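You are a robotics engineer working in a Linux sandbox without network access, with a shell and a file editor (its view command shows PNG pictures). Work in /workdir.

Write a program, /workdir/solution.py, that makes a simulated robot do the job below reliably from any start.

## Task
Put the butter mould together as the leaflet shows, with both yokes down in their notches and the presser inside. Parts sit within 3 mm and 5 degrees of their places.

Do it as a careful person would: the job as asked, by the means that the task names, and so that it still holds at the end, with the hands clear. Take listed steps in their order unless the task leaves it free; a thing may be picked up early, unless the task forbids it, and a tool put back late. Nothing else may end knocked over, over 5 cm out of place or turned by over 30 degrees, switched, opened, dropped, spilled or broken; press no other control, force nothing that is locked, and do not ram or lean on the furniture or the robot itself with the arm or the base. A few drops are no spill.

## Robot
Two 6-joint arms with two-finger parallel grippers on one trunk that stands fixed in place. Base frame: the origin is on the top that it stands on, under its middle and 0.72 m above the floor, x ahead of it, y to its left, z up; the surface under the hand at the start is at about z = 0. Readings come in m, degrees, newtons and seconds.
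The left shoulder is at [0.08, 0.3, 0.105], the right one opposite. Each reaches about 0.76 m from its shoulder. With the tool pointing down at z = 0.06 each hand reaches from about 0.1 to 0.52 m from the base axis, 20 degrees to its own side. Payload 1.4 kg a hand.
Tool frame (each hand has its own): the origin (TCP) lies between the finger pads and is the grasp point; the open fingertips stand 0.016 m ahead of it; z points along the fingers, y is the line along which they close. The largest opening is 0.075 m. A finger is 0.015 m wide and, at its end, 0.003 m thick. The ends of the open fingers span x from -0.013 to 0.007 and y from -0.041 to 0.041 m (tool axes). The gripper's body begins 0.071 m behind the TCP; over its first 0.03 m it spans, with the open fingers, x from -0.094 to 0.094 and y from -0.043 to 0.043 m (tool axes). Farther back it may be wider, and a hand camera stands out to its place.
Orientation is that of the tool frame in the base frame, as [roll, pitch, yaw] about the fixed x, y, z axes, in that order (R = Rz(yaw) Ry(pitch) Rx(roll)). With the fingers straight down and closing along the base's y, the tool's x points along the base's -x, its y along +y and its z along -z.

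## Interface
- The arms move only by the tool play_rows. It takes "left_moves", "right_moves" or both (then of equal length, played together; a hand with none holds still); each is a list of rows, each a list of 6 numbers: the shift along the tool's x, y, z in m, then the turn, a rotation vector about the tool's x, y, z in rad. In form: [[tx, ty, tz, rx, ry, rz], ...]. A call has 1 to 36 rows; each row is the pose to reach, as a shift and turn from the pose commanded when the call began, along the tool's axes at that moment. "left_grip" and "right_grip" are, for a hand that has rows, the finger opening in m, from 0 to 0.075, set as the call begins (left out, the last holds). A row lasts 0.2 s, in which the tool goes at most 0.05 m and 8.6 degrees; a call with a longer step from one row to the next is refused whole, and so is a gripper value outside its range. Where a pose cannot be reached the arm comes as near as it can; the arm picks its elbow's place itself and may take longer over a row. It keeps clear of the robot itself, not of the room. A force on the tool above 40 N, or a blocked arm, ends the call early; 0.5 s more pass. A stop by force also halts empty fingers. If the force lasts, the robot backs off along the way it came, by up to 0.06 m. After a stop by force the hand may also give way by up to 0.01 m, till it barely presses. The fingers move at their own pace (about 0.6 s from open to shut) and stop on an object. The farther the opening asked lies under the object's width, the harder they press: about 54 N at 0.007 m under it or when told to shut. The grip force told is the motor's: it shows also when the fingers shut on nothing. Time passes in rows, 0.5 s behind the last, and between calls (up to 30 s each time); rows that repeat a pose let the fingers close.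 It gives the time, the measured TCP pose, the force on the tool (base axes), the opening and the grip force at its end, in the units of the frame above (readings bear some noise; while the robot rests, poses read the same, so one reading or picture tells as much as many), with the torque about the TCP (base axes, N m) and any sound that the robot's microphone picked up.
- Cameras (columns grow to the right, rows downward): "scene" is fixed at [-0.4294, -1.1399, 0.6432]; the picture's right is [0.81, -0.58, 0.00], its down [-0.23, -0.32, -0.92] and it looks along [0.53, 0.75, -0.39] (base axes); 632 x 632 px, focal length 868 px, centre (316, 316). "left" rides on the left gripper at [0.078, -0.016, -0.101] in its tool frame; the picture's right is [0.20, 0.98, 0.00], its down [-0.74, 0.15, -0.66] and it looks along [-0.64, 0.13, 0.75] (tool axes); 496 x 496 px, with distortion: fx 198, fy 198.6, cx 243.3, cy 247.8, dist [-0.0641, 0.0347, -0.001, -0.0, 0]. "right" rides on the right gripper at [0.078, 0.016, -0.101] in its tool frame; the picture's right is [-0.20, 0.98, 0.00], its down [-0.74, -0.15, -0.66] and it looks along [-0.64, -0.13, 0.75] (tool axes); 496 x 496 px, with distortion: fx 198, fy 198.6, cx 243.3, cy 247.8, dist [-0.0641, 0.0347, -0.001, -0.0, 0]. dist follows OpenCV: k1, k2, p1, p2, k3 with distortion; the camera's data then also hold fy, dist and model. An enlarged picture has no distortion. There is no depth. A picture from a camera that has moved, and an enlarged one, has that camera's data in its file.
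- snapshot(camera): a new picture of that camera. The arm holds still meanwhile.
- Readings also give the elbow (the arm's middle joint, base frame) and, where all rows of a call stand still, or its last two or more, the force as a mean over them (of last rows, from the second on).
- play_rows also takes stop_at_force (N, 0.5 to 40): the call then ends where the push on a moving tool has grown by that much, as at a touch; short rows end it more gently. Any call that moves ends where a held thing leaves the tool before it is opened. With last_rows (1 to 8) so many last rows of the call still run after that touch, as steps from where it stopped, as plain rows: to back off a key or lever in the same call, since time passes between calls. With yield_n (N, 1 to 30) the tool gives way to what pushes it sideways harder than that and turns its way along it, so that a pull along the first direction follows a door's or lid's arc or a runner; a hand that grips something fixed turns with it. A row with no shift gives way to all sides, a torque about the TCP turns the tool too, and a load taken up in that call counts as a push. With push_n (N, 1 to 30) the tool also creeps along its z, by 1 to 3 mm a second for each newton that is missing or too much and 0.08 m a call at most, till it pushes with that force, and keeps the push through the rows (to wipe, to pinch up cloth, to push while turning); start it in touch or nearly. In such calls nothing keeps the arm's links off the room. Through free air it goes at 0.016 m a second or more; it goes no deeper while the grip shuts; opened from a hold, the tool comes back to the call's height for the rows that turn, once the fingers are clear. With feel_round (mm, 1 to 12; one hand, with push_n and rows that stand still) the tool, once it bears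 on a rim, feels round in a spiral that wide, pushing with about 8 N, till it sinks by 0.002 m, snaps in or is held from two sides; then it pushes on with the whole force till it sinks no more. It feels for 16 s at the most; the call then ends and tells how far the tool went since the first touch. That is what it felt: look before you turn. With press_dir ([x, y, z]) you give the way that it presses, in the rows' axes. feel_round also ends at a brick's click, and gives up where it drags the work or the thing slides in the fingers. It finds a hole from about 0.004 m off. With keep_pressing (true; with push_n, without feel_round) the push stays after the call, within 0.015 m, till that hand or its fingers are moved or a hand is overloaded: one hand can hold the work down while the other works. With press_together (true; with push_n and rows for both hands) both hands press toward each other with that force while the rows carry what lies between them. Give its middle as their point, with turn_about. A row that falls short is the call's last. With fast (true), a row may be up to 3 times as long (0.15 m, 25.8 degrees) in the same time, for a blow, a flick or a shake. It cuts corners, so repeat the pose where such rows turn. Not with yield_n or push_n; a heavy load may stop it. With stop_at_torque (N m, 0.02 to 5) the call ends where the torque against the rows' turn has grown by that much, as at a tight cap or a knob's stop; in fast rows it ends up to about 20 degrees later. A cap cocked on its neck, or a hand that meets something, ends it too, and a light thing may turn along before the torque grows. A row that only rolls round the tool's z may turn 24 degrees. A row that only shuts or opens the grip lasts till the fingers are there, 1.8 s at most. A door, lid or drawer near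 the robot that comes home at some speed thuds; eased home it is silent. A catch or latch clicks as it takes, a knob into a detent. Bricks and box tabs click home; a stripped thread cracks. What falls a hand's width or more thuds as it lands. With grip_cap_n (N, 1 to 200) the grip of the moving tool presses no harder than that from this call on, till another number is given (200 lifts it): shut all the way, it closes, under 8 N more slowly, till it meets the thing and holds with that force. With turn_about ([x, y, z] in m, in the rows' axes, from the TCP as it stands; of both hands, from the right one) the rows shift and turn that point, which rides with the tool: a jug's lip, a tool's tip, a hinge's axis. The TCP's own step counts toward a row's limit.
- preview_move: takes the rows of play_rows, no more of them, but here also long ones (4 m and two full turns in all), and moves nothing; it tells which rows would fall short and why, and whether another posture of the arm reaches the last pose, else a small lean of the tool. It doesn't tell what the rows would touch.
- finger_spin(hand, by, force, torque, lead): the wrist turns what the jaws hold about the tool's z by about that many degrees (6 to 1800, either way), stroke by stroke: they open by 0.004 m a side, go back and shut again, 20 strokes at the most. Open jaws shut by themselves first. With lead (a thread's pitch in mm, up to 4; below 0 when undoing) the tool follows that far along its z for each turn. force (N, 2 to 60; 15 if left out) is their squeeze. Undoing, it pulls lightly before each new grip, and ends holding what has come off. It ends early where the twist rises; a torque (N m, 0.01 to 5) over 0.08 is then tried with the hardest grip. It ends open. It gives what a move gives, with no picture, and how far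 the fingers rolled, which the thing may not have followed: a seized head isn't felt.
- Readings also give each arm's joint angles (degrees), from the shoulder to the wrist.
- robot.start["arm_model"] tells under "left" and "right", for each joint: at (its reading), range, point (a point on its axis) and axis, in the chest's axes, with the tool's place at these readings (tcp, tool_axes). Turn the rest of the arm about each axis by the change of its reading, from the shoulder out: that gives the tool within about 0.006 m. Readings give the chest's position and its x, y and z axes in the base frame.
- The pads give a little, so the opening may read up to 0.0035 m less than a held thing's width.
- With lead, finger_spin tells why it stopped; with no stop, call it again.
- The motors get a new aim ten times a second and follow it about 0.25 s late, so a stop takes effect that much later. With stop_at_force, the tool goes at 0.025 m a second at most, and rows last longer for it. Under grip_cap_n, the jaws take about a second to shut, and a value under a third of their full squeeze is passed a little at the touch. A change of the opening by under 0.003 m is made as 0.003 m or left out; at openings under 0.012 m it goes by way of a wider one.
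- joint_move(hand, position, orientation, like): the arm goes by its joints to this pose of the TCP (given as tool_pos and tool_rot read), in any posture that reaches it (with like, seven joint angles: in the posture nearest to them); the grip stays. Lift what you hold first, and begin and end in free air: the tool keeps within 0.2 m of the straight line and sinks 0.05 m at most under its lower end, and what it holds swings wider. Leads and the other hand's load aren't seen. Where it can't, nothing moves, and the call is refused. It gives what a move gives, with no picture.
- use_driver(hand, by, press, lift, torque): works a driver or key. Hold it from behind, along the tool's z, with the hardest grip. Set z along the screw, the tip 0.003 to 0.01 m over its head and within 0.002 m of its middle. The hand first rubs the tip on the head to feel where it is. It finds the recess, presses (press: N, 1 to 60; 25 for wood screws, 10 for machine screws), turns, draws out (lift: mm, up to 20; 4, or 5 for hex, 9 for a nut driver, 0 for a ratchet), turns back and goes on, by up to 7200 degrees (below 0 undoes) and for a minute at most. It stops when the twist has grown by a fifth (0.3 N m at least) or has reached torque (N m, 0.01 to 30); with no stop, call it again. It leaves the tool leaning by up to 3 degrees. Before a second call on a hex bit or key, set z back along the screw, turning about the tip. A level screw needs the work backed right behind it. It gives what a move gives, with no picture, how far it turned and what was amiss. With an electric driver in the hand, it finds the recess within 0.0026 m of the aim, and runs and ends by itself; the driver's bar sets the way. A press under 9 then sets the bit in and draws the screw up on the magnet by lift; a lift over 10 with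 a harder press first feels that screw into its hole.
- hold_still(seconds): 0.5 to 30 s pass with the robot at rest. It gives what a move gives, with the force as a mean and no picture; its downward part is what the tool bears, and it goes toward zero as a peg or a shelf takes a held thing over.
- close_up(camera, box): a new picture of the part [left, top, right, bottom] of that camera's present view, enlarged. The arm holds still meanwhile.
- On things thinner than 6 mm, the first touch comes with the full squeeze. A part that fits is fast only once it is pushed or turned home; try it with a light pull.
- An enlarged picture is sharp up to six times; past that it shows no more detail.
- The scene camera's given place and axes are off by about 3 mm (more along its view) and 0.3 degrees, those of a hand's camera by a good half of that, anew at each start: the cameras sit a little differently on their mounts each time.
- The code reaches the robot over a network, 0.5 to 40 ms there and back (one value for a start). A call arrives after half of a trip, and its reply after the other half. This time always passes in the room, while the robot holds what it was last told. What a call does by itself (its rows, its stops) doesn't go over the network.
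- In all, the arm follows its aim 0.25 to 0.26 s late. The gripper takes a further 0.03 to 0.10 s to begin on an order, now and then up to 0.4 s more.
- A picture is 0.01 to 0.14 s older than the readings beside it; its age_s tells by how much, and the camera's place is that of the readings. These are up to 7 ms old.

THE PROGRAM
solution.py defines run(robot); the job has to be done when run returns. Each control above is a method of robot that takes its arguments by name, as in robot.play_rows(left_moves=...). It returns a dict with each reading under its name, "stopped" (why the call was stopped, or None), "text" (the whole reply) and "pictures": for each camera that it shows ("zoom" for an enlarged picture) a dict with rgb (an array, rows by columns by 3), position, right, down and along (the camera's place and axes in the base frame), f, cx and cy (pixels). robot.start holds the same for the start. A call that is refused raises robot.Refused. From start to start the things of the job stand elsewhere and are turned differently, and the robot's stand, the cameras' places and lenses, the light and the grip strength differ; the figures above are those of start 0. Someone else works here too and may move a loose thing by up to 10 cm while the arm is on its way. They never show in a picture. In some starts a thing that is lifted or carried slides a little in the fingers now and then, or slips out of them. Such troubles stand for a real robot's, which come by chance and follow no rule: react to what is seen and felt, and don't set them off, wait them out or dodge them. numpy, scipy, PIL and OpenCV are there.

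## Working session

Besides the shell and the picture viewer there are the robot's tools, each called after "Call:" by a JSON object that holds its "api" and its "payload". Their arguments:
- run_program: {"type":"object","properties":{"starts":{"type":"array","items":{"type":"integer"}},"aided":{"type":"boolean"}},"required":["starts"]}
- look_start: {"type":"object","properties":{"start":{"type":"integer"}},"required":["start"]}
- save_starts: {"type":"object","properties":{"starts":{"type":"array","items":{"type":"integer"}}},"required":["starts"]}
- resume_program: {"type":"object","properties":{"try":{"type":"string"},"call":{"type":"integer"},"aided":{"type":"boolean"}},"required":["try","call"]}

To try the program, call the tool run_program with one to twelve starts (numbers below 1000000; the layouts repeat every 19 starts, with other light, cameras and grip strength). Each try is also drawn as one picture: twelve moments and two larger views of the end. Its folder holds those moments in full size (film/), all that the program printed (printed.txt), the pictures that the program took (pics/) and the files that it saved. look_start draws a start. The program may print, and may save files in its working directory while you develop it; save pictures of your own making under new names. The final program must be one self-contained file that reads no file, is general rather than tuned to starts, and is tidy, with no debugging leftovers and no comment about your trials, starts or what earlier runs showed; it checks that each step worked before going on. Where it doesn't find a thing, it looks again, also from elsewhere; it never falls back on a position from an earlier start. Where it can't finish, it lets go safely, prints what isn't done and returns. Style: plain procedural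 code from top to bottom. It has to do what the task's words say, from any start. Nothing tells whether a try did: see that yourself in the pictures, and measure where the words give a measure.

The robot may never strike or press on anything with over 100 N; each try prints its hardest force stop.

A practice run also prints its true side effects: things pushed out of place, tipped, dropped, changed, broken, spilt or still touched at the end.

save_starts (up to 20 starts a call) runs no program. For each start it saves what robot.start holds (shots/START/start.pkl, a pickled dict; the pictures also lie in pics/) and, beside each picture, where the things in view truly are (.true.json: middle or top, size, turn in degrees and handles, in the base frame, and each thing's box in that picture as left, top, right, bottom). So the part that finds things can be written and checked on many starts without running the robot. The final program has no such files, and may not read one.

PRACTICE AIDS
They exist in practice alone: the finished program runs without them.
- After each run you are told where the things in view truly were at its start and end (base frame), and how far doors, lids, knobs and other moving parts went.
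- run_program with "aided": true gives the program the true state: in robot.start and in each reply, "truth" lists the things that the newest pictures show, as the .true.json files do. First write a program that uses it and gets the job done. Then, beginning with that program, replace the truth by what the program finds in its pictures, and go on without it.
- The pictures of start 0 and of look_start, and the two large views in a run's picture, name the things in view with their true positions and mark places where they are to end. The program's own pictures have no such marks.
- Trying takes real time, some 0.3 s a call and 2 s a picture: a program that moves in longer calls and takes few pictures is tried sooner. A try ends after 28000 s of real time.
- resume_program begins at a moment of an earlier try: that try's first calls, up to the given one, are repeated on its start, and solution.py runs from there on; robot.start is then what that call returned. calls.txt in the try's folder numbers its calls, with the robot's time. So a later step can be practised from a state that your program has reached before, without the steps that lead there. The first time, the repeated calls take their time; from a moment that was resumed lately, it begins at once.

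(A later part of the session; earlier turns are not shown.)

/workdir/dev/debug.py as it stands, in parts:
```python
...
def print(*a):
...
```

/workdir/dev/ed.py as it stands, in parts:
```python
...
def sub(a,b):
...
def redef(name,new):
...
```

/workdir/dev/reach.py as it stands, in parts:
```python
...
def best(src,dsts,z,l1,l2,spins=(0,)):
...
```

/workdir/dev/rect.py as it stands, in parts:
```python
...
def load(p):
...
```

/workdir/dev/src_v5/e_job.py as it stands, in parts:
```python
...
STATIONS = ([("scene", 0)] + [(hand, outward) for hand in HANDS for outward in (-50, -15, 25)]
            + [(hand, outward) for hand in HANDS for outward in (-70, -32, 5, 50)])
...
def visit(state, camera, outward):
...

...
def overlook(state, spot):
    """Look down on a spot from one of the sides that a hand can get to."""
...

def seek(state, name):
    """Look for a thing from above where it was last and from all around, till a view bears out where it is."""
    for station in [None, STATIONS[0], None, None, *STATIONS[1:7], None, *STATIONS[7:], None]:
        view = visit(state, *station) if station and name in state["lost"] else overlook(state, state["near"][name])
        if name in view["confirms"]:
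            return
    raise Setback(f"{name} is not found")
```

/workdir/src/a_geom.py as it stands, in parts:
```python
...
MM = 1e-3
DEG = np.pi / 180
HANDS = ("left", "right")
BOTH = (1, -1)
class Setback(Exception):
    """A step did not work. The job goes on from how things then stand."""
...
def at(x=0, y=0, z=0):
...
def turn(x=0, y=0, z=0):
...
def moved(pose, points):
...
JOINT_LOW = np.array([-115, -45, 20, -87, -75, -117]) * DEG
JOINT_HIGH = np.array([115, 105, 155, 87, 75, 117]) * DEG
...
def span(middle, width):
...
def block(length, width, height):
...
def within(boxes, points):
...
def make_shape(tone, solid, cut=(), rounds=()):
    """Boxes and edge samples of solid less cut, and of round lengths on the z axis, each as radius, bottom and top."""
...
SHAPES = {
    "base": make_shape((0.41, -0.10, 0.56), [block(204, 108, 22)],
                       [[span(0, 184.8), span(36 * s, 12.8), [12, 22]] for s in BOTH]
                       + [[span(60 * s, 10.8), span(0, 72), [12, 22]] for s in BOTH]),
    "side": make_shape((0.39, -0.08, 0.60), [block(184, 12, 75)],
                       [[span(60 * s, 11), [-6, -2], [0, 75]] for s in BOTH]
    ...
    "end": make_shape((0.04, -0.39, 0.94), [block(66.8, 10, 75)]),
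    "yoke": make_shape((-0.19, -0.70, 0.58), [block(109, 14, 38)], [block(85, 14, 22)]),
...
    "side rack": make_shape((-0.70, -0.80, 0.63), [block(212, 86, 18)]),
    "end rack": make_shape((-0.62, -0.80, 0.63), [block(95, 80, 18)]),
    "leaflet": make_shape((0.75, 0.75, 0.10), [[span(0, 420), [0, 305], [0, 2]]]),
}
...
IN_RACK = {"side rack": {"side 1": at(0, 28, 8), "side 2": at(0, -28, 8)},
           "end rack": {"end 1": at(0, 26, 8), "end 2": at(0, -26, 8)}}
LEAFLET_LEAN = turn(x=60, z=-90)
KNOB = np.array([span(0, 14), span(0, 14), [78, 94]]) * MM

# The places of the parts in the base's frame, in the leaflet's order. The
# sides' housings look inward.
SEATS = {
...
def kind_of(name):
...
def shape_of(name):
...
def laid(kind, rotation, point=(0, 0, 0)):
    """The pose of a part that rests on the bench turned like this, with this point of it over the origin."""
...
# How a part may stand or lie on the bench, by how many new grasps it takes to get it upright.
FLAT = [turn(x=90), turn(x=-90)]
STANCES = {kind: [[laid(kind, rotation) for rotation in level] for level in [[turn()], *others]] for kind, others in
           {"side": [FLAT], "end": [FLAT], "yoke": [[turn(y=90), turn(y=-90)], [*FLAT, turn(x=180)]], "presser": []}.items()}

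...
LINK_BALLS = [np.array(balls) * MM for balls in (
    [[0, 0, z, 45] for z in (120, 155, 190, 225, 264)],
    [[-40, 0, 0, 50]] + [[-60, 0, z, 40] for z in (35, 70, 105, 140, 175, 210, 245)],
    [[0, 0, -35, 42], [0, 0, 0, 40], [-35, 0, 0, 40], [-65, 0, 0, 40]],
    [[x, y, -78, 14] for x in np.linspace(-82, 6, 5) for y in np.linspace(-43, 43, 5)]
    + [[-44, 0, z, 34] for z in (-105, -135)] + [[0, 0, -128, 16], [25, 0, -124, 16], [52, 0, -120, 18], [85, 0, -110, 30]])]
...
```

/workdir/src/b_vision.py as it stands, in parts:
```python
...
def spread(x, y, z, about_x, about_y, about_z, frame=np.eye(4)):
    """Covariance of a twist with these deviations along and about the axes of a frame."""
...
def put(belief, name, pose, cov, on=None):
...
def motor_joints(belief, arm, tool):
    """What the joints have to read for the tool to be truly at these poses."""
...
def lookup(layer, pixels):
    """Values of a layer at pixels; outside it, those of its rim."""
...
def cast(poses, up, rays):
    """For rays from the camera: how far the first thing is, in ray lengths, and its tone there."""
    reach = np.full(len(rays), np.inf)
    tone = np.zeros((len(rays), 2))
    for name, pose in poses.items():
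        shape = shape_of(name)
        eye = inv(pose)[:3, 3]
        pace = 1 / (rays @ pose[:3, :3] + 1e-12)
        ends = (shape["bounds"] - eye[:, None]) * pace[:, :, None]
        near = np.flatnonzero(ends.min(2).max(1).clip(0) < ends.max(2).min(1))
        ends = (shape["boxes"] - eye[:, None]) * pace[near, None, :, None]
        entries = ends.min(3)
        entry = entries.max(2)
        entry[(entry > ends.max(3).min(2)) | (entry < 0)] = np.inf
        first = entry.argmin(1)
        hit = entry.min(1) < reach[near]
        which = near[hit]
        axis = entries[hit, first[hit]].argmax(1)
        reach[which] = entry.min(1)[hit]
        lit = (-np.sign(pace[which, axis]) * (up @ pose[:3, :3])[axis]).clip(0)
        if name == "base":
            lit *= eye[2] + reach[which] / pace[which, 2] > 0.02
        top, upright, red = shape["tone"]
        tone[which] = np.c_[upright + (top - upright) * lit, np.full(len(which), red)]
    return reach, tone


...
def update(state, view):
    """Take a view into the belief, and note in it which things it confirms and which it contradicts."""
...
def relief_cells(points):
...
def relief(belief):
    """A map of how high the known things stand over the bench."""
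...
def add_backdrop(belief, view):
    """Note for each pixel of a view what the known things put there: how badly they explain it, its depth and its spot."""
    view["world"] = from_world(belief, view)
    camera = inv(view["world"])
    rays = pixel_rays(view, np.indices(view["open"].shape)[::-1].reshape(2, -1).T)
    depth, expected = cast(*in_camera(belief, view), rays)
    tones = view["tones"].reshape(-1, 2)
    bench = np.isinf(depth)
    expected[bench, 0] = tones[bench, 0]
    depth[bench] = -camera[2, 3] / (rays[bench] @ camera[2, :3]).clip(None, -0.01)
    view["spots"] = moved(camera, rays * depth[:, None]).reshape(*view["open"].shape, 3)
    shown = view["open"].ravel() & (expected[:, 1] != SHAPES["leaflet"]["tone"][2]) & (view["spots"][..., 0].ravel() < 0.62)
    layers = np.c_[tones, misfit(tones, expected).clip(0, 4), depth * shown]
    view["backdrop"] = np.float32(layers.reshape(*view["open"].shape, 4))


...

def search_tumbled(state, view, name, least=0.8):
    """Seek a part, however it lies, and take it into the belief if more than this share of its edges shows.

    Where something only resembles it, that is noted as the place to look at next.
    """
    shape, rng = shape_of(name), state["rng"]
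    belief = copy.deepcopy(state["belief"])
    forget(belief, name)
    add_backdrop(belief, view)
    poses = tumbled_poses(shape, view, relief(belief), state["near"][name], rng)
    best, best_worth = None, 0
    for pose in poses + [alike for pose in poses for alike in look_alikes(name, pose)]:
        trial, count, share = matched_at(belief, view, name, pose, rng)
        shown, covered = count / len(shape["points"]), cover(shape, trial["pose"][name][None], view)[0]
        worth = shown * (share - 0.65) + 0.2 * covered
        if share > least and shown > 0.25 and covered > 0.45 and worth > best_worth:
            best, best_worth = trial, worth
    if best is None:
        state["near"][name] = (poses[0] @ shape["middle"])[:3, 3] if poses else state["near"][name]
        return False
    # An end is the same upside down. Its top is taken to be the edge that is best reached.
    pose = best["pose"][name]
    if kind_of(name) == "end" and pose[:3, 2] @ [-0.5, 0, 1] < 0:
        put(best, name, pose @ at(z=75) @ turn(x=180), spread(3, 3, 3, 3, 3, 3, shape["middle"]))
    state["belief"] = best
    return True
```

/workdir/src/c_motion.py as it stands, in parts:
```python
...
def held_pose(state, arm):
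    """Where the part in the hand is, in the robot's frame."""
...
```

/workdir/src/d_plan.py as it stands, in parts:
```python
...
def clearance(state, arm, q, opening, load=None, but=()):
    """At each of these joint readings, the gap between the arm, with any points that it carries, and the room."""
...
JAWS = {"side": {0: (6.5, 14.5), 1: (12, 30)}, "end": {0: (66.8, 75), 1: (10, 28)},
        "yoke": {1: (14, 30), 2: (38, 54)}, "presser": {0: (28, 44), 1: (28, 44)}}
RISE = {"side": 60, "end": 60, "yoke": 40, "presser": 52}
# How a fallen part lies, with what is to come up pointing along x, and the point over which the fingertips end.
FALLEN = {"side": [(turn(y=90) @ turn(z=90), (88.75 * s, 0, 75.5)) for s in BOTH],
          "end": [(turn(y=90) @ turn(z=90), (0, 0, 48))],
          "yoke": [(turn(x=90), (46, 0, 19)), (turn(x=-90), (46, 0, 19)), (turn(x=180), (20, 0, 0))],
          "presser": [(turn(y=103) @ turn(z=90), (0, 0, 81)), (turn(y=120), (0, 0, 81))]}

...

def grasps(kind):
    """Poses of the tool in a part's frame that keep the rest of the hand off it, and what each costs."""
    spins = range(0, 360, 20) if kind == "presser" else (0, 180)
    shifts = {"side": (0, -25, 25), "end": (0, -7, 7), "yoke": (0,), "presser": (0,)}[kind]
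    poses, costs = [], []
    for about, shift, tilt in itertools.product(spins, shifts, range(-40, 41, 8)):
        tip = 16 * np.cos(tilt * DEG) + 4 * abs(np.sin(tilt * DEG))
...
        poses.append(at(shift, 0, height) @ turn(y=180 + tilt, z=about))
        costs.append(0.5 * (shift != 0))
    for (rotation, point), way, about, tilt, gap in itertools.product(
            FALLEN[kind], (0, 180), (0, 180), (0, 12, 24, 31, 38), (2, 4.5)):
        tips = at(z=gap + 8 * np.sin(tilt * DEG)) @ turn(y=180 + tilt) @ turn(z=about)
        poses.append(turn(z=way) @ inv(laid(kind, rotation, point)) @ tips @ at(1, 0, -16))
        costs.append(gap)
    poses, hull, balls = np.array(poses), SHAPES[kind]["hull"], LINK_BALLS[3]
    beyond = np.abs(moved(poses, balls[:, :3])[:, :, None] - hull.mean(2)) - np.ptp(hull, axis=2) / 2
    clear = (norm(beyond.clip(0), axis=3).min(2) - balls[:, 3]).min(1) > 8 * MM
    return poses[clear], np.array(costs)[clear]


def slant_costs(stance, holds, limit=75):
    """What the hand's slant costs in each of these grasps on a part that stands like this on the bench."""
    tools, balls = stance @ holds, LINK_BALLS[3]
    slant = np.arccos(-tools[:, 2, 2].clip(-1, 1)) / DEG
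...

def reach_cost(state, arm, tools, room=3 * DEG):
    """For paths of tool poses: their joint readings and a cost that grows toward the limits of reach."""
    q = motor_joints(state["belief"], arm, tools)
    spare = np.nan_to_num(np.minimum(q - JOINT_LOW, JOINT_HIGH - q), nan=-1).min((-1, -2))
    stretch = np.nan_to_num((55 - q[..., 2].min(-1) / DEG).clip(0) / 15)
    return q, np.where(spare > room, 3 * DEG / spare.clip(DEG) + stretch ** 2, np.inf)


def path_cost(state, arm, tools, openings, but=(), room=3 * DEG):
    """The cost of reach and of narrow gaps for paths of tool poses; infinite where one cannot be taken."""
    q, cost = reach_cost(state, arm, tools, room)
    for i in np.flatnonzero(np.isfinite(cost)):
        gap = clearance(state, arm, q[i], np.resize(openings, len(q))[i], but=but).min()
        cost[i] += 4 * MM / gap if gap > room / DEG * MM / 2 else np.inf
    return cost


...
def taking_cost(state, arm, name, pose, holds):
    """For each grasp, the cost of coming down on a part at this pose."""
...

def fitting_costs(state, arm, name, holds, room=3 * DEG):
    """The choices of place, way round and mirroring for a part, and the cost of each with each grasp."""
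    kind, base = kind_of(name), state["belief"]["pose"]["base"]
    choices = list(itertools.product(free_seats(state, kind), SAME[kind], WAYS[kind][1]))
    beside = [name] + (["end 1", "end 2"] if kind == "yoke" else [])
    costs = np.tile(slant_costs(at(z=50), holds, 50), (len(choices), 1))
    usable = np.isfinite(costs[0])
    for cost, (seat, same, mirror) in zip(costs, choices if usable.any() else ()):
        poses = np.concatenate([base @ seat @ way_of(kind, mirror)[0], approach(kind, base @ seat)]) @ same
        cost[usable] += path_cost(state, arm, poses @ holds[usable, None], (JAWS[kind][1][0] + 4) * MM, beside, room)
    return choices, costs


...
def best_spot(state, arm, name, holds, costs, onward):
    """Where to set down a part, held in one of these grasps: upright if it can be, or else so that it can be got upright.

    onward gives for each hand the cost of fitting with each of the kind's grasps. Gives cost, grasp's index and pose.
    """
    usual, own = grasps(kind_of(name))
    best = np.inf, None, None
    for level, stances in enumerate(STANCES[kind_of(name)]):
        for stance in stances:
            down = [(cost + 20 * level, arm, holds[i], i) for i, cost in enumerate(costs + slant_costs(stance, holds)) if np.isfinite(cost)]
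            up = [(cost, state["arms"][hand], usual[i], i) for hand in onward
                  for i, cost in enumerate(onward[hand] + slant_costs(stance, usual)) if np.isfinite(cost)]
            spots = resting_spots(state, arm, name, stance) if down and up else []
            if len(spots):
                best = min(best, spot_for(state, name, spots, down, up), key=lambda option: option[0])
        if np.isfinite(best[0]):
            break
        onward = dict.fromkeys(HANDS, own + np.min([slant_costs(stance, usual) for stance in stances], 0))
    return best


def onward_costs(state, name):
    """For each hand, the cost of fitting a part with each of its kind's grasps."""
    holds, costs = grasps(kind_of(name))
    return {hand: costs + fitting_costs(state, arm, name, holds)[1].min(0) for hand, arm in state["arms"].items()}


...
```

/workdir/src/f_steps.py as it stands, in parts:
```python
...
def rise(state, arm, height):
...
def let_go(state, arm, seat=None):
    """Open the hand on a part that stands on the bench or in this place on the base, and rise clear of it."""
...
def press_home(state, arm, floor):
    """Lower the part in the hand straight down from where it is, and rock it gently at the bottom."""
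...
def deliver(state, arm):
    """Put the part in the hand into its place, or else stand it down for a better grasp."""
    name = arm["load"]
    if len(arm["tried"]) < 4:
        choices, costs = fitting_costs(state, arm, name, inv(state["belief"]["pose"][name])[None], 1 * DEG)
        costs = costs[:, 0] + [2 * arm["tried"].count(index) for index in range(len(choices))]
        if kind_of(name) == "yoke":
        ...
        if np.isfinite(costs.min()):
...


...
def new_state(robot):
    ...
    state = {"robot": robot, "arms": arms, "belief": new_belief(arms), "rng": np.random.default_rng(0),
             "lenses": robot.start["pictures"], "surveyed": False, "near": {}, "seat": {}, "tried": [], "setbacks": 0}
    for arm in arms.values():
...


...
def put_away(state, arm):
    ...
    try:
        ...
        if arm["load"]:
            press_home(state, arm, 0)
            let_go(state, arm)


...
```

View /workdir/dev/a.png

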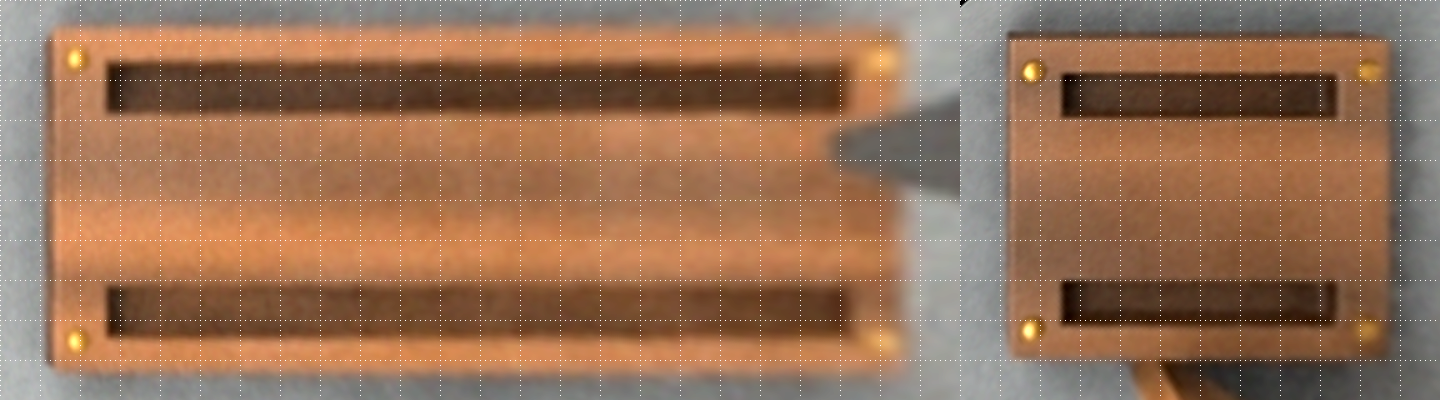

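```bash
cd /workdir; python3 - <<'E'
import sys; sys.path.insert(0,'/workdir/dev')
from ed import *
# racks
sub('''    "side rack": make_shape((-0.70, -0.80, 0.63), [block(212, 86, 18)]),
    "end rack": make_shape((-0.62, -0.80, 0.63), [block(95, 80, 18)]),
''','''    "side rack": make_shape((-0.36, -0.85, 0.64), [block(212, 86, 18)], [[span(0, 185), span(28 * s, 13), [8, 18]] for s in BOTH]),
    "end rack": make_shape((-0.36, -0.85, 0.66), [block(95, 80, 18)], [[span(0, 68), span(26 * s, 11), [8, 18]] for s in BOTH]),
''')
sub('''"yoke": make_shape((-0.19, -0.70, 0.58),''','''"yoke": make_shape((-0.28, -0.75, 0.62),''')
sub('''        if name == "base":
            lit *= eye[2] + reach[which] / pace[which, 2] > 0.02
''','''        if name == "base" or name in IN_RACK:
            lit *= eye[2] + reach[which] / pace[which, 2] > 15 * MM
''')
# backdrop
sub('''    shown = view["open"].ravel() & (expected[:, 1] != SHAPES["leaflet"]["tone"][2]) & (view["spots"][..., 0].ravel() < 0.62)
''','''    spots = view["spots"].reshape(-1, 3)
    shown = view["open"].ravel() & (expected[:, 1] != SHAPES["leaflet"]["tone"][2]) & within(WORKSPACE, spots)
    if belief["on"].get("end 1") == belief["on"].get("end 2") == "base":
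        shown &= ~within(HOLLOW, moved(inv(belief["pose"]["base"]), spots))
''')
sub('''KNOB = np.array([span(0, 14), span(0, 14), [78, 94]]) * MM
''','''KNOB = np.array([span(0, 14), span(0, 14), [78, 94]]) * MM
HOLLOW = np.array([block(112, 62, 85)]) * MM
WORKSPACE = np.array([[[0, 620], [-740, 740], [-10, 200]]]) * MM
''')
sub('''        state["near"][name] = (poses[0] @ shape["middle"])[:3, 3] if poses else state["near"][name]
        return False
    # An end is the same upside down. Its top is taken to be the edge that is best reached.
    pose = best["pose"][name]
    if kind_of(name) == "end" and pose[:3, 2] @ [-0.5, 0, 1] < 0:
        put(best, name, pose @ at(z=75) @ turn(x=180), spread(3, 3, 3, 3, 3, 3, shape["middle"]))
    state["belief"] = best
''','''        if poses:
            state["hint"][name] = (poses[0] @ shape["middle"])[:3, 3]
        return False
    state["belief"] = best
''')
sub('''def search_tumbled(state, view, name, least=0.8):
    """Seek a part, however it lies, and take it into the belief if more than this share of its edges shows.
''','''def search_tumbled(state, view, name):
    """Seek a part, however it lies, and take it into the belief if it is there.
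''')
sub('''if share > least and shown''','''if share > 0.8 and shown''')
sub('''"surveyed": False, "near": {}, "seat"''','''"surveyed": False, "near": {}, "hint": {}, "seat"''')
redef('seek','''
def seek(state, name):
    """Look for a thing from above where it was last or seems to be, and from all around, till a view bears it out."""
    state["hint"].pop(name, None)
    for station in [None, STATIONS[0], None, None, *STATIONS[1:7], None, None, *STATIONS[7:], None, None]:
        if name not in state["lost"]:
            view = overlook(state, state["near"][name])
        elif station:
            view = visit(state, *station)
        else:
            hint = state["hint"].pop(name, None)
            view = overlook(state, state["near"][name] if hint is None else hint)
            if hint is not None:
                state["hint"].pop(name, None)
        if name in view["confirms"]:
            return
    raise Setback(f"{name} is not found")
''')
# soft costs
redef('reach_cost','''
def reach_cost(state, arm, tools):
    """For paths of tool poses: their joint readings and a cost that grows toward the limits of reach."""
    q = motor_joints(state["belief"], arm, tools)
    spare = np.nan_to_num(np.minimum(q - JOINT_LOW, JOINT_HIGH - q), nan=-1).min((-1, -2)) / DEG
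    stretch = np.nan_to_num((55 - q[..., 2].min(-1) / DEG).clip(0) / 15)
    return q, np.where(spare > 0.7, 3 / spare.clip(1) + 2 * (3 - spare).clip(0) + stretch ** 2, np.inf)
''')
redef('path_cost','''
def path_cost(state, arm, tools, openings, but=()):
    """The cost of reach and of narrow gaps for paths of tool poses; infinite where one cannot be taken."""
    q, cost = reach_cost(state, arm, tools)
    for i in np.flatnonzero(np.isfinite(cost)):
        gap = clearance(state, arm, q[i], np.resize(openings, len(q))[i], but=but).min() / MM
        cost[i] += 4 / max(gap, 1.5) + 4 * max(1.5 - gap, 0) if gap > -3 else np.inf
    return cost
''')
sub('''def fitting_costs(state, arm, name, holds, room=3 * DEG):
    """The choices of place, way round and mirroring for a part, and the cost of each with each grasp."""''','''def fitting_costs(state, arm, name, holds, limit):
    """The choices of place, way round and mirroring for a part, and the cost of each with each grasp, up to a limit."""''')
sub('''(JAWS[kind][1][0] + 4) * MM, beside, room)
    return choices, costs''','''(JAWS[kind][1][0] + 4) * MM, beside)
    return choices, np.where(costs < limit + state["setbacks"], costs, np.inf)''')
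sub('''fitting_costs(state, arm, name, holds)[1].min(0)''','''fitting_costs(state, arm, name, holds, 11)[1].min(0)''')
sub('''inv(state["belief"]["pose"][name])[None], 1 * DEG)''','''inv(state["belief"]["pose"][name])[None], 15)''')
sub('''(cost + 20 * level, arm''','''(cost + 10 * level, arm''')
sub('''        if np.isfinite(best[0]):
            break
''','''        if best[0] < 10 * (level + 1) + np.min(costs):
            break
''')
# grasps
sub('''"yoke": {1: (14, 30), 2: (38, 54)}''','''"yoke": {1: (14, 30), 2: (16, 32)}''')
sub('''FALLEN = {"side": [(turn(y=90) @ turn(z=90), (88.75 * s, 0, 75.5)) for s in BOTH],
          "end": [(turn(y=90) @ turn(z=90), (0, 0, 48))],
          "yoke": [(turn(x=90), (46, 0, 19)), (turn(x=-90), (46, 0, 19)), (turn(x=180), (20, 0, 0))],
''','''FALLEN = {"side": [(turn(y=90) @ turn(z=90), (88.75 * s, 0, 75.7)) for s in BOTH],
          "end": [(turn(y=90) @ turn(z=90), (0, 0, z)) for z in (52, 34)],
          "yoke": [(turn(x=a), (x, 0, 30)) for a in (90, -90) for x in (18, -10)] + [(turn(x=180), (20, 0, 0))],
''')
redef('grasps','''
def grasps(kind):
    """Poses of the tool in a part's frame that keep the rest of the hand off it, and what each costs."""
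    spins = range(0, 360, 20) if kind == "presser" else (0, 180)
    pinches = list(itertools.product({"side": (0, -25, 25), "end": (0, -7, 7)}.get(kind, [0]), range(-40, 41, 8)))
    if kind == "end":
        pinches += [(16 * way, tilt * way) for way in BOTH for tilt in (45, 55, 70, 90)]
    poses, costs = [], []
    for about, (shift, tilt) in itertools.product(spins, pinches):
        tip = 16 * np.cos(tilt * DEG) + 4 * abs(np.sin(tilt * DEG))
        height = {"side": 52, "end": 54, "yoke": 28 + tip, "presser": 79}[kind]
        poses.append(at(shift, 0, height) @ turn(y=180 + tilt, z=about))
        costs.append(0.5 * (shift != 0))
    for (rotation, point), way, about, tilt, gap in itertools.product(
            FALLEN[kind], (0, 180), (0, 180), (0, 12, 24, 31, 38), (2, 4.5)):
        # The back of a finger slopes, and needs room where it comes down upright beside an edge.
        tips = at(3 * (about > 0 and tilt == 0), 0, gap + 8 * np.sin(tilt * DEG)) @ turn(y=180 + tilt) @ turn(z=about)
        poses.append(turn(z=way) @ inv(laid(kind, rotation, point)) @ tips @ at(1, 0, -16))
        costs.append(gap)
    poses, hull, balls = np.array(poses), SHAPES[kind]["hull"], LINK_BALLS[3]
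    beyond = np.abs(moved(poses, balls[:, :3])[:, :, None] - hull.mean(2)) - np.ptp(hull, axis=2) / 2
    clear = (norm(beyond.clip(0), axis=3).min(2) - balls[:, 3]).min(1) > 8 * MM
    return poses[clear], np.array(costs)[clear]
''')
sub('''FLAT = [turn(x=90), turn(x=-90)]
''','''FLAT, ON_END = [turn(x=90), turn(x=-90)], [turn(y=90), turn(y=-90)]
''')
sub('''{"side": [FLAT], "end": [FLAT], "yoke": [[turn(y=90), turn(y=-90)], [*FLAT, turn(x=180)]], "presser": []}''','''{"side": [FLAT], "end": [FLAT + ON_END], "yoke": [ON_END, [*FLAT, turn(x=180)]], "presser": []}''')
E
grep -n "flip\|upside" src/*.py; sed -n '/^def choose_grasp/,$p' src/d_plan.py
```

```text
def choose_grasp(state, names):
    """The part, arm and grasp to go on with: one that allows fitting at once, or else standing the part nearer."""
    holds, own = grasps(kind_of(names[0]))
    direct, detours = [], []
    onward = {name: onward_costs(state, name) for name in names}
    taking = {(name, hand): taking_cost(state, arm, name, state["belief"]["pose"][name], holds)
              + [state["tried"].count((name, hand, index)) for index in range(len(holds))]
              for name in names for hand, arm in state["arms"].items()}
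    for (name, hand), cost in taking.items():
        cost = cost + onward[name][hand]
        direct.append((cost.min(), name, hand, cost.argmin()))
    if min(direct)[0] > 6:
        for (name, hand), cost in taking.items():
            cost, index, _ = best_spot(state, state["arms"][hand], name, holds, cost + own, onward[name])
            detours.append((cost + 3, name, hand, index or 0))
    cost, name, hand, index = min(direct + detours)
    if not np.isfinite(cost):
        state["lost"].update(names)
        raise Setback(f"no grasp found for {' or '.join(names)}")
    state["tried"].append((name, hand, index))
    return name, state["arms"][hand], holds[index]
```

```bash
cd /workdir; python3 - <<'E'
import sys; sys.path.insert(0,'/workdir/dev')
from ed import *
redef('choose_grasp','''
def choose_grasp(state, names):
    """The part, arm and grasp to go on with: one that allows fitting at once, or else standing the part nearer."""
    belief, kind = state["belief"], kind_of(names[0])
    holds, own = grasps(kind)
    onward = {name: onward_costs(state, name) for name in names}
    # An end is the same upside down.
    flips = [np.eye(4), at(z=75) @ turn(x=180)] if kind == "end" else [np.eye(4)]
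    taking = {(name, hand, flip): taking_cost(state, state["arms"][hand], name, belief["pose"][name] @ flips[flip], holds)
              + [state["tried"].count((name, hand, index)) for index in range(len(holds))]
              for name, hand, flip in itertools.product(names, HANDS, range(len(flips)))}
    options = []
    for (name, hand, flip), cost in taking.items():
        cost = cost + onward[name][hand]
        options.append((cost.min(), name, hand, flip, cost.argmin()))
    if min(options)[0] > 6:
        for (name, hand, flip), cost in taking.items():
            cost, index, _ = best_spot(state, state["arms"][hand], name, holds, cost + own, onward[name])
            options.append((cost + 3, name, hand, flip, index or 0))
    cost, name, hand, flip, index = min(options)
    if not np.isfinite(cost):
        state["lost"].update(names)
        raise Setback(f"no grasp found for {' or '.join(names)}")
    if flip:
        put(belief, name, belief["pose"][name] @ flips[flip], spread(3, 3, 3, 3, 3, 3, SHAPES[kind]["middle"]))
    state["tried"].append((name, hand, index))
    return name, state["arms"][hand], holds[index]
''')
sub('''            press_home(state, arm, 0)
            let_go(state, arm)''','''            points = moved(held_pose(state, arm), shape_of(arm["load"])["skin"])
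            rise(state, arm, (lookup(relief(state["belief"]), relief_cells(points)) - points[:, 2]).max() / MM)
            let_go(state, arm)''')
E
cat > dev/t_c.py <<'E'
import sys; sys.path.insert(0,'/workdir/dev')
from lib import *
np.set_printoptions(precision=1)
_b=best_spot
def best_spot(*a):
    r=_b(*a); print('   spot',a[1]['hand'],'%.1f'%r[0],None if r[2] is None else (r[2][:3,3]*1e3,r[2][2,:3])); return r
for f,name in zip(sys.argv[1::2],sys.argv[2::2]):
    s=pickle.load(open('/workdir/runs/'+f+'.pkl','rb')); s.setdefault('hint',{}); s['setbacks']=0; t=time.time()
    arm=[a for a in s['arms'].values() if a['load']]
    try:
        if arm: best_spot(s,arm[0],name,inv(s['belief']['pose'][name])[None],[0],onward_costs(s,name)); print(f,'held')
        else:
            n,arm,h=choose_grasp(s,[name]); print(f,n,arm['hand'],h[:3,3]*1e3,h[:3,2],'%.1fs'%(time.time()-t))
    except Setback as e: print(f,e)
E
python3 dev/t_c.py 027_start45/st288 "end 1" 027_start45/st391 "yoke 2" 027_start46/st186 "end 1" 027_start49/st188 "end 1" 027_start48/st085 "side 1" 027_start48/st069 "side 1" 026_start40/st203 "yoke 1" 026_start34/st168 "yoke 1"
```

```text
027_start45/st288 end 1 right [-7.  0. 54.] [ 0.  0. -1.] 0.1s
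027_start45/st391 yoke 2 right [ 22. -11.  30.] [ 0.  1. -0.] 0.8s
027_start46/st186 no grasp found for end 1
027_start49/st188 end 1 right [16.  0. 54.] [-0.7  0.  -0.7] 0.4s
   spot right 20.8 (array([ 160., -182.,    6.]), array([ 0., -1.,  0.]))
027_start48/st085 held
027_start48/st069 side 1 right [ 88.8 -12.   74.7] [0. 1. 0.] 0.6s
026_start40/st203 yoke 1 left [ 0.   0.  43.7] [ 0.5  0.  -0.8] 0.1s
026_start34/st168 yoke 1 left [ 0.   0.  44.2] [-0.4  0.  -0.9] 0.4s
```

```bash
cd /workdir; ls; ls dev src runs | head -150; wc -l src/*.py
```

```text
__pycache__
dev
pics
runs
shots
solution.py
src
start0
dev:
R.pkl
__pycache__
a.png
arm_err.py
b.png
build.sh
counter
crop.py
debug.py
dim_base.png
dim_end.png
dim_pres.png
dim_side.png
dim_yoke.png
dims.py
dropkinds
ed.py
err.pkl
f0.png
f1.png
f10.png
f11.png
f12.png
f13.png
f14.png
f15.png
f16.png
f17.png
f18.png
f2.png
f3.png
f4.png
f5.png
f6.png
f7.png
f8.png
f9.png
kin0.py
l0.png
l13.png
l2.png
l7.png
lg.sh
lib.py
m.py
m0.png
m1.png
m2.png
mont.py
overlay.py
reach.py
rect.py
src_v1
src_v2
src_v3
src_v4
src_v5
t1.py
t2.py
t_c.py
t_err.py
t_face.py
t_find.py
t_g.py
t_leaf.py
t_lock.py
t_lock2.py
t_lock3.py
t_own.py
t_plan.py
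t_post.py
t_prof.py
t_r.py
t_replay.py
t_res.py
t_route.py
t_seek.py
t_slack.py
t_slide.py
t_tumble.py
t_tumble2.py
t_x.py
tones.py
tumble.py
vis0.py
x_deep.py
x_dropdata.py
x_drops.py
x_dropstop.py
x_endtest.py
x_recover.py
x_survey.py

runs:
002_start3
003_start1
004_start1
004_start2
005_start1
005_start11
005_start12
005_start8
006_start1
007_start1
008_start0
008_start1
009_start1
010_start1
011_start2
011_start4
012_start2
013_start2
014_start2
015_start2
016_start2
017_start2
017_start3
017_start5
017_start6
018_start10
018_start11
018_start6
018_start7
018_start8
018_start9
019_start12
019_start13
019_start14
019_start15
019_start16
019_start17
019_start18
019_start19
019_start20
020_start21
020_start22
020_start23
020_start24
020_start25
020_start26
020_start27
020_start28
020_start29
020_start30
020_start31
020_start32
021_start22
021_start24
021_start25
  305 src/a_geom.py
  692 src/b_vision.py
  184 src/c_motion.py
  359 src/d_plan.py
  106 src/e_job.py
  357 src/f_steps.py
 2003 total
```

```bash
cd /workdir; cat src/a_geom.py
```

```text
"""Put the butter mould together: two sides, two ends, two yokes, the presser.

The parts are known shapes. Their edges are matched to the pictures, which
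tells both where they are and how far the arms are from what they read. Each
part is then led into its place along a path on which the fit guides it.

Lengths are in metres and angles in radians, except that at() and the tables
of shapes and paths are in millimetres, and turn() and these tables in degrees.
"""
import copy
import itertools

import cv2
import numpy as np
from numpy.linalg import inv, norm
from scipy.ndimage import distance_transform_edt, gaussian_filter1d, maximum_filter1d
from scipy.spatial.transform import Rotation

MM = 1e-3
DEG = np.pi / 180
HANDS = ("left", "right")
BOTH = (1, -1)


class Setback(Exception):
    """A step did not work. The job goes on from how things then stand."""


# ---------------------------------------------------------------- geometry

def at(x=0, y=0, z=0):
    pose = np.eye(4)
    pose[:3, 3] = x * MM, y * MM, z * MM
    return pose


def spin(axis, angle):
    """Poses turned about axis 0, 1 or 2, one for each angle."""
    angle = np.asarray(angle, float)
    pose = np.tile(np.eye(4), angle.shape + (1, 1))
    a, b = (axis + 1) % 3, (axis + 2) % 3
    pose[..., a, a] = pose[..., b, b] = np.cos(angle)
    pose[..., b, a] = np.sin(angle)
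    pose[..., a, b] = -np.sin(angle)
    return pose


def turn(x=0, y=0, z=0):
    return spin(2, z * DEG) @ spin(1, y * DEG) @ spin(0, x * DEG)


def pose_of(twist):
    """Poses for shifts and rotation vectors."""
    pose = np.tile(np.eye(4), twist.shape[:-1] + (1, 1))
    pose[..., :3, :3] = Rotation.from_rotvec(twist[..., 3:]).as_matrix()
    pose[..., :3, 3] = twist[..., :3]
    return pose


def levelled(pose, z):
    """A pose stood upright at this height."""
    return at(*pose[:2, 3] / MM, z / MM) @ spin(2, np.arctan2(pose[1, 0], pose[0, 0]))


def twist_of(pose):
    return np.concatenate([pose[..., :3, 3], Rotation.from_matrix(pose[..., :3, :3]).as_rotvec()], -1)


def moved(pose, points):
    return points @ np.swapaxes(pose[..., :3, :3], -1, -2) + pose[..., None, :3, 3]


def corners(box):
    return np.array(list(itertools.product(*box)))


def lattice(box, step):
    """Points on the faces of a box, no farther apart than step."""
    axes = [np.linspace(lo, hi, int(np.ceil((hi - lo) / step)) + 1) for lo, hi in box]
    points = corners(axes)
    return points[np.isclose(points[:, :, None], np.asarray(box)).any((1, 2))]


# -------------------------------------------------------------- kinematics

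JOINT_LOW = np.array([-115, -45, 20, -87, -75, -117]) * DEG
JOINT_HIGH = np.array([115, 105, 155, 87, 75, 117]) * DEG


def arm_frames(arm, q):
    """Frames of the upper arm, the forearm, the wrist and the tool at joint angles q."""
    shoulder = arm["foot"] @ spin(2, q[..., 0]) @ at(20) @ spin(1, q[..., 1])
    forearm = shoulder @ at(z=264) @ spin(1, q[..., 2])
    wrist = forearm @ at(-60, 0, 245) @ spin(1, q[..., 3]) @ at(z=74)
    return shoulder, forearm, wrist, wrist @ spin(0, q[..., 4]) @ spin(2, q[..., 5]) @ at(44, 0, 166)


def tool_at(arm, q):
    return arm_frames(arm, q)[3]


def joints_for(arm, tool):
    """Joint angles for tool poses, elbow up; NaN where a pose is out of reach."""
    wrist = inv(arm["foot"]) @ tool @ at(-44, 0, -166)
    x, y, z = (wrist[..., i, 3] for i in range(3))
    swing = np.arctan2(y, x)
    axes = spin(2, -swing) @ wrist
    pitch = np.arctan2(axes[..., 0, 2], axes[..., 2, 2]) % (2 * np.pi)
    out = np.hypot(x, y) - 0.020 - 0.074 * np.sin(pitch)
    up = z - 0.074 * np.cos(pitch)
    upper, fore = 0.264, np.hypot(0.245, 0.060)
    cosine = (out ** 2 + up ** 2 - upper ** 2 - fore ** 2) / (2 * upper * fore)
    bend = np.arccos(np.where(np.abs(cosine) < 1, cosine, np.nan))
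    shoulder = np.arctan2(out, up) - np.arctan2(fore * np.sin(bend), upper + fore * np.cos(bend))
    elbow = bend + np.arctan2(0.060, 0.245)
    return np.stack([swing, shoulder, elbow, pitch - shoulder - elbow,
                     -np.arcsin(np.clip(axes[..., 1, 2], -1, 1)),
                     np.arctan2(axes[..., 1, 0], axes[..., 1, 1])], -1)


def jacobian(arm, q, point=np.eye(4)):
    """Twist of a frame fixed to the tool, in its own axes, for each joint's turn."""
    here = inv(tool_at(arm, q) @ point)
    return twist_of(here @ tool_at(arm, q + 1e-5 * np.eye(6)) @ point).T / 1e-5


# ------------------------------------------------------------------ shapes
# A part's frame has its origin in the middle of its underside, x along its
# length and z up. A tone is the log brightness of a face that looks up, that
# of an upright face, and the log ratio of red to blue, all against the bench.

def span(middle, width):
    return [middle - width / 2, middle + width / 2]


def block(length, width, height):
    return [span(0, length), span(0, width), [0, height]]


def within(boxes, points):
    return ((points[..., None, :] > boxes[..., 0]) & (points[..., None, :] < boxes[..., 1])).all(-1).any(-1)


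def face_samples(boxes, bounds):
    """Points scattered over the outside of some boxes, and the normal at each."""
    rng = np.random.default_rng(0)
    points = rng.uniform(bounds[:, 0] - MM, bounds[:, 1] + MM, (30000, 3))
    normals = rng.choice(np.r_[np.eye(3), -np.eye(3)], len(points))
    on_face = within(boxes, points - MM * normals) & ~within(boxes, points + MM * normals)
    return np.float32([points[on_face][:400], normals[on_face][:400]])


def make_shape(tone, solid, cut=(), rounds=()):
    """Boxes and edge samples of solid less cut, and of round lengths on the z axis, each as radius, bottom and top."""
    solid, cut = (np.reshape(b, (-1, 3, 2)) * MM for b in (solid, cut))
    grid = [np.unique(np.concatenate([solid, cut])[:, axis]) for axis in range(3)]
    cells = np.stack(np.meshgrid(*[(g[1:] + g[:-1]) / 2 for g in grid], indexing="ij"), -1)
    full = within(solid, cells) & ~within(cut, cells)

    boxes, covered = [], ~full
    for low in np.argwhere(full):
        if not covered[tuple(low)]:
            high = low + 1
            for axis, step in enumerate(np.eye(3, dtype=int)):
                while high[axis] < full.shape[axis] and full[tuple(map(slice, low, high + step))].all():
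                    high += step
            covered[tuple(map(slice, low, high))] = True
            boxes.append([[g[a], g[b]] for g, a, b in zip(grid, low, high)])

    points, along, outward, edge = [], [], [], []
    for a in range(3):
        b, c = (a + 1) % 3, (a + 2) % 3
        padded = np.pad(full, 1).transpose(a, b, c)
        for j, k in np.ndindex(len(grid[b]), len(grid[c])):
            start = 0
            for around, run in itertools.groupby(map(tuple, padded[:, j:j + 2, k:k + 2].reshape(-1, 4))):
                stop = start + len(list(run))
                if sum(around) % 2:
                    first, last = grid[a][start - 1], grid[a][stop - 1]
                    count = max(min(7, int((last - first) / MM)), int((last - first) / (4 * MM)))
                    away = np.array([0, *(np.array(around) @ [[1, 1], [1, -1], [-1, 1], [-1, -1]])])
                    edge += [len(edge)] * count
                    for place in np.linspace(first, last, count + 2)[1:-1]:
                        points.append(np.roll([place, grid[b][j], grid[c][k]], a))
                        along.append(np.eye(3)[a])
                        outward.append(np.roll(away, a))
                start = stop

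    # The outline of something round is sampled on its axis, with the radius to either side.
    radii, hull = [0] * len(points), list(solid)
    for radius, *ends in np.multiply(rounds, MM):
        hull.append([span(0, 2 * radius), span(0, 2 * radius), ends])
        boxes += [[span(0, 2 * radius * np.cos(a)), span(0, 2 * radius * np.sin(a)), ends] for a in np.arange(11, 90, 22.5) * DEG]
        for way in BOTH:
            edge += [len(edge)] * 7
            points += [[0, 0, z] for z in np.linspace(*ends, 13)[3:-3]]
            along += [[0, 0, 1]] * 7
            outward += [[0, 0, 0]] * 7
            radii += [way * 1.01 * radius] * 7
    boxes = np.array(boxes)
    bounds = np.stack([boxes[..., 0].min(0), boxes[..., 1].max(0)], -1)
    return {"tone": tone, "boxes": boxes, "points": np.array(points), "along": np.array(along), "radii": np.c_[radii],
            "outward": np.array(outward, float), "edge": np.array(edge), "hull": np.array(hull),
            "bounds": bounds, "middle": at(*bounds.mean(1) / MM), "faces": face_samples(boxes, bounds),
            "skin": np.vstack([lattice(box, 16 * MM) for box in hull])}


SHAPES = {
    "base": make_shape((0.41, -0.10, 0.56), [block(204, 108, 22)],
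                       [[span(0, 184.8), span(36 * s, 12.8), [12, 22]] for s in BOTH]
                       + [[span(60 * s, 10.8), span(0, 72), [12, 22]] for s in BOTH]),
    "side": make_shape((0.39, -0.08, 0.60), [block(184, 12, 75)],
                       [[span(60 * s, 11), [-6, -2], [0, 75]] for s in BOTH]
                       + [[span(78 * s, 15), span(0, 12), [67, 75]] for s in BOTH]),
    "end": make_shape((0.04, -0.39, 0.94), [block(66.8, 10, 75)]),
    "yoke": make_shape((-0.28, -0.75, 0.62), [block(109, 14, 38)], [block(85, 14, 22)]),
    "presser": make_shape((0.25, -0.09, 0.68), [block(108, 58, 14)], rounds=[(9, 14, 70), (14, 70, 98)]),
    "side rack": make_shape((-0.36, -0.85, 0.64), [block(212, 86, 18)], [[span(0, 185), span(28 * s, 13), [8, 18]] for s in BOTH]),
    "end rack": make_shape((-0.36, -0.85, 0.66), [block(95, 80, 18)], [[span(0, 68), span(26 * s, 11), [8, 18]] for s in BOTH]),
    "leaflet": make_shape((0.75, 0.75, 0.10), [[span(0, 420), [0, 305], [0, 2]]]),
}
THINGS = ("base", "side rack", "end rack", "leaflet", "presser",
          "side 1", "side 2", "end 1", "end 2", "yoke 1", "yoke 2")
FIXED = ("side rack", "end rack", "leaflet")
IN_RACK = {"side rack": {"side 1": at(0, 28, 8), "side 2": at(0, -28, 8)},
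           "end rack": {"end 1": at(0, 26, 8), "end 2": at(0, -26, 8)}}
LEAFLET_LEAN = turn(x=60, z=-90)
KNOB = np.array([span(0, 14), span(0, 14), [78, 94]]) * MM
HOLLOW = np.array([block(112, 62, 85)]) * MM
WORKSPACE = np.array([[[0, 620], [-740, 740], [-10, 200]]]) * MM

# The places of the parts in the base's frame, in the leaflet's order. The
# sides' housings look inward.
SEATS = {
    "side": [turn(z=a) @ at(0, 36, 12) for a in (0, 180)],
    "end": [turn(z=a) @ at(0, 60, 12) for a in (90, 270)],
    "yoke": [turn(z=a) @ at(0, 78, 57) for a in (90, 270)],
    "presser": [at(z=22)],
}
# Turns that leave a part looking the same.
SAME = {"side": [turn()], "end": [turn(), turn(z=180)], "yoke": [turn(), turn(z=180)],
        "presser": [turn(), turn(z=180)]}
# Turns about its middle that leave a part's outline much the same.
ALIKE = {"side": [turn(z=180), turn(x=180), turn(y=180)], "end": [turn(y=90)], "yoke": [turn(x=180)], "presser": []}


def kind_of(name):
    return name.rstrip(" 12")


def shape_of(name):
    return SHAPES[kind_of(name)]


def laid(kind, rotation, point=(0, 0, 0)):
    """The pose of a part that rests on the bench turned like this, with this point of it over the origin."""
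    x, y, _ = rotation[:3, :3] @ point
    return at(-x, -y, -moved(rotation, SHAPES[kind]["skin"])[:, 2].min() / MM) @ rotation


# How a part may stand or lie on the bench, by how many new grasps it takes to get it upright.
FLAT, ON_END = [turn(x=90), turn(x=-90)], [turn(y=90), turn(y=-90)]
STANCES = {kind: [[laid(kind, rotation) for rotation in level] for level in [[turn()], *others]] for kind, others in
           {"side": [FLAT], "end": [FLAT + ON_END], "yoke": [ON_END, [*FLAT, turn(x=180)]], "presser": []}.items()}


def squared(name, pose):
    """The nearest pose in which a part rests squarely on the bench."""
    stance = max(sum(STANCES[kind_of(name)], []), key=lambda stance: stance[2, :3] @ pose[2, :3])
    return levelled(pose @ inv(stance), 0) @ stance


def look_alikes(name, pose):
    middle = shape_of(name)["middle"]
    return [pose @ middle @ rotation @ inv(middle) for rotation in ALIKE[kind_of(name)]]


# One finger in the tool's frame, from its inner face outward.
FINGER = np.array([[x, y, z] for x, thick, z in [(7, 4, 17), (-9, 4, 17), (20, 17, -55), (22, 17, -72),
                                                 (-44, 12, -42), (-70, 17, -68)]
                   for y in (0, thick)]) * MM

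# The arm as balls (x, y, z, radius) in the frames that arm_frames() gives.
FINGER_BALLS = np.array([[x, radius, z, radius] for z, back, front, radius in
                         [(14, -7, 5, 2), (4, -13, 6, 2.6), (-6, -18, 7, 3.3), (-18, -25, 9, 4.2),
                          (-30, -32, 10, 5), (-44, -40, 12, 6), (-58, -53, 14, 7)]
                         for x in np.linspace(back, front, int((front - back) / 14) + 2)]) * MM
LINK_BALLS = [np.array(balls) * MM for balls in (
    [[0, 0, z, 45] for z in (120, 155, 190, 225, 264)],
    [[-40, 0, 0, 50]] + [[-60, 0, z, 40] for z in (35, 70, 105, 140, 175, 210, 245)],
    [[0, 0, -35, 42], [0, 0, 0, 40], [-35, 0, 0, 40], [-65, 0, 0, 40]],
    [[x, y, -78, 14] for x in np.linspace(-82, 6, 5) for y in np.linspace(-43, 43, 5)]
    + [[-44, 0, z, 34] for z in (-105, -135)] + [[0, 0, -128, 16], [25, 0, -124, 16], [52, 0, -120, 18], [85, 0, -110, 30]])]


def fingers(opening):
    return [(FINGER + [0, opening / 2, 0]) * [1, s, 1] for s in BOTH]


def arm_balls(arm, q, opening):
    """Middles, at joint angles q, and radii of the balls that cover the arm."""
    jaws = [(FINGER_BALLS + [0, opening / 2, 0, 0]) * [1, s, 1, 1] for s in BOTH]
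    links = LINK_BALLS[:3] + [np.vstack(LINK_BALLS[3:] + jaws)]
    middles = [moved(frame, balls[:, :3]) for frame, balls in zip(arm_frames(arm, q), links)]
    return np.concatenate(middles, -2), np.vstack(links)[:, 3]
```

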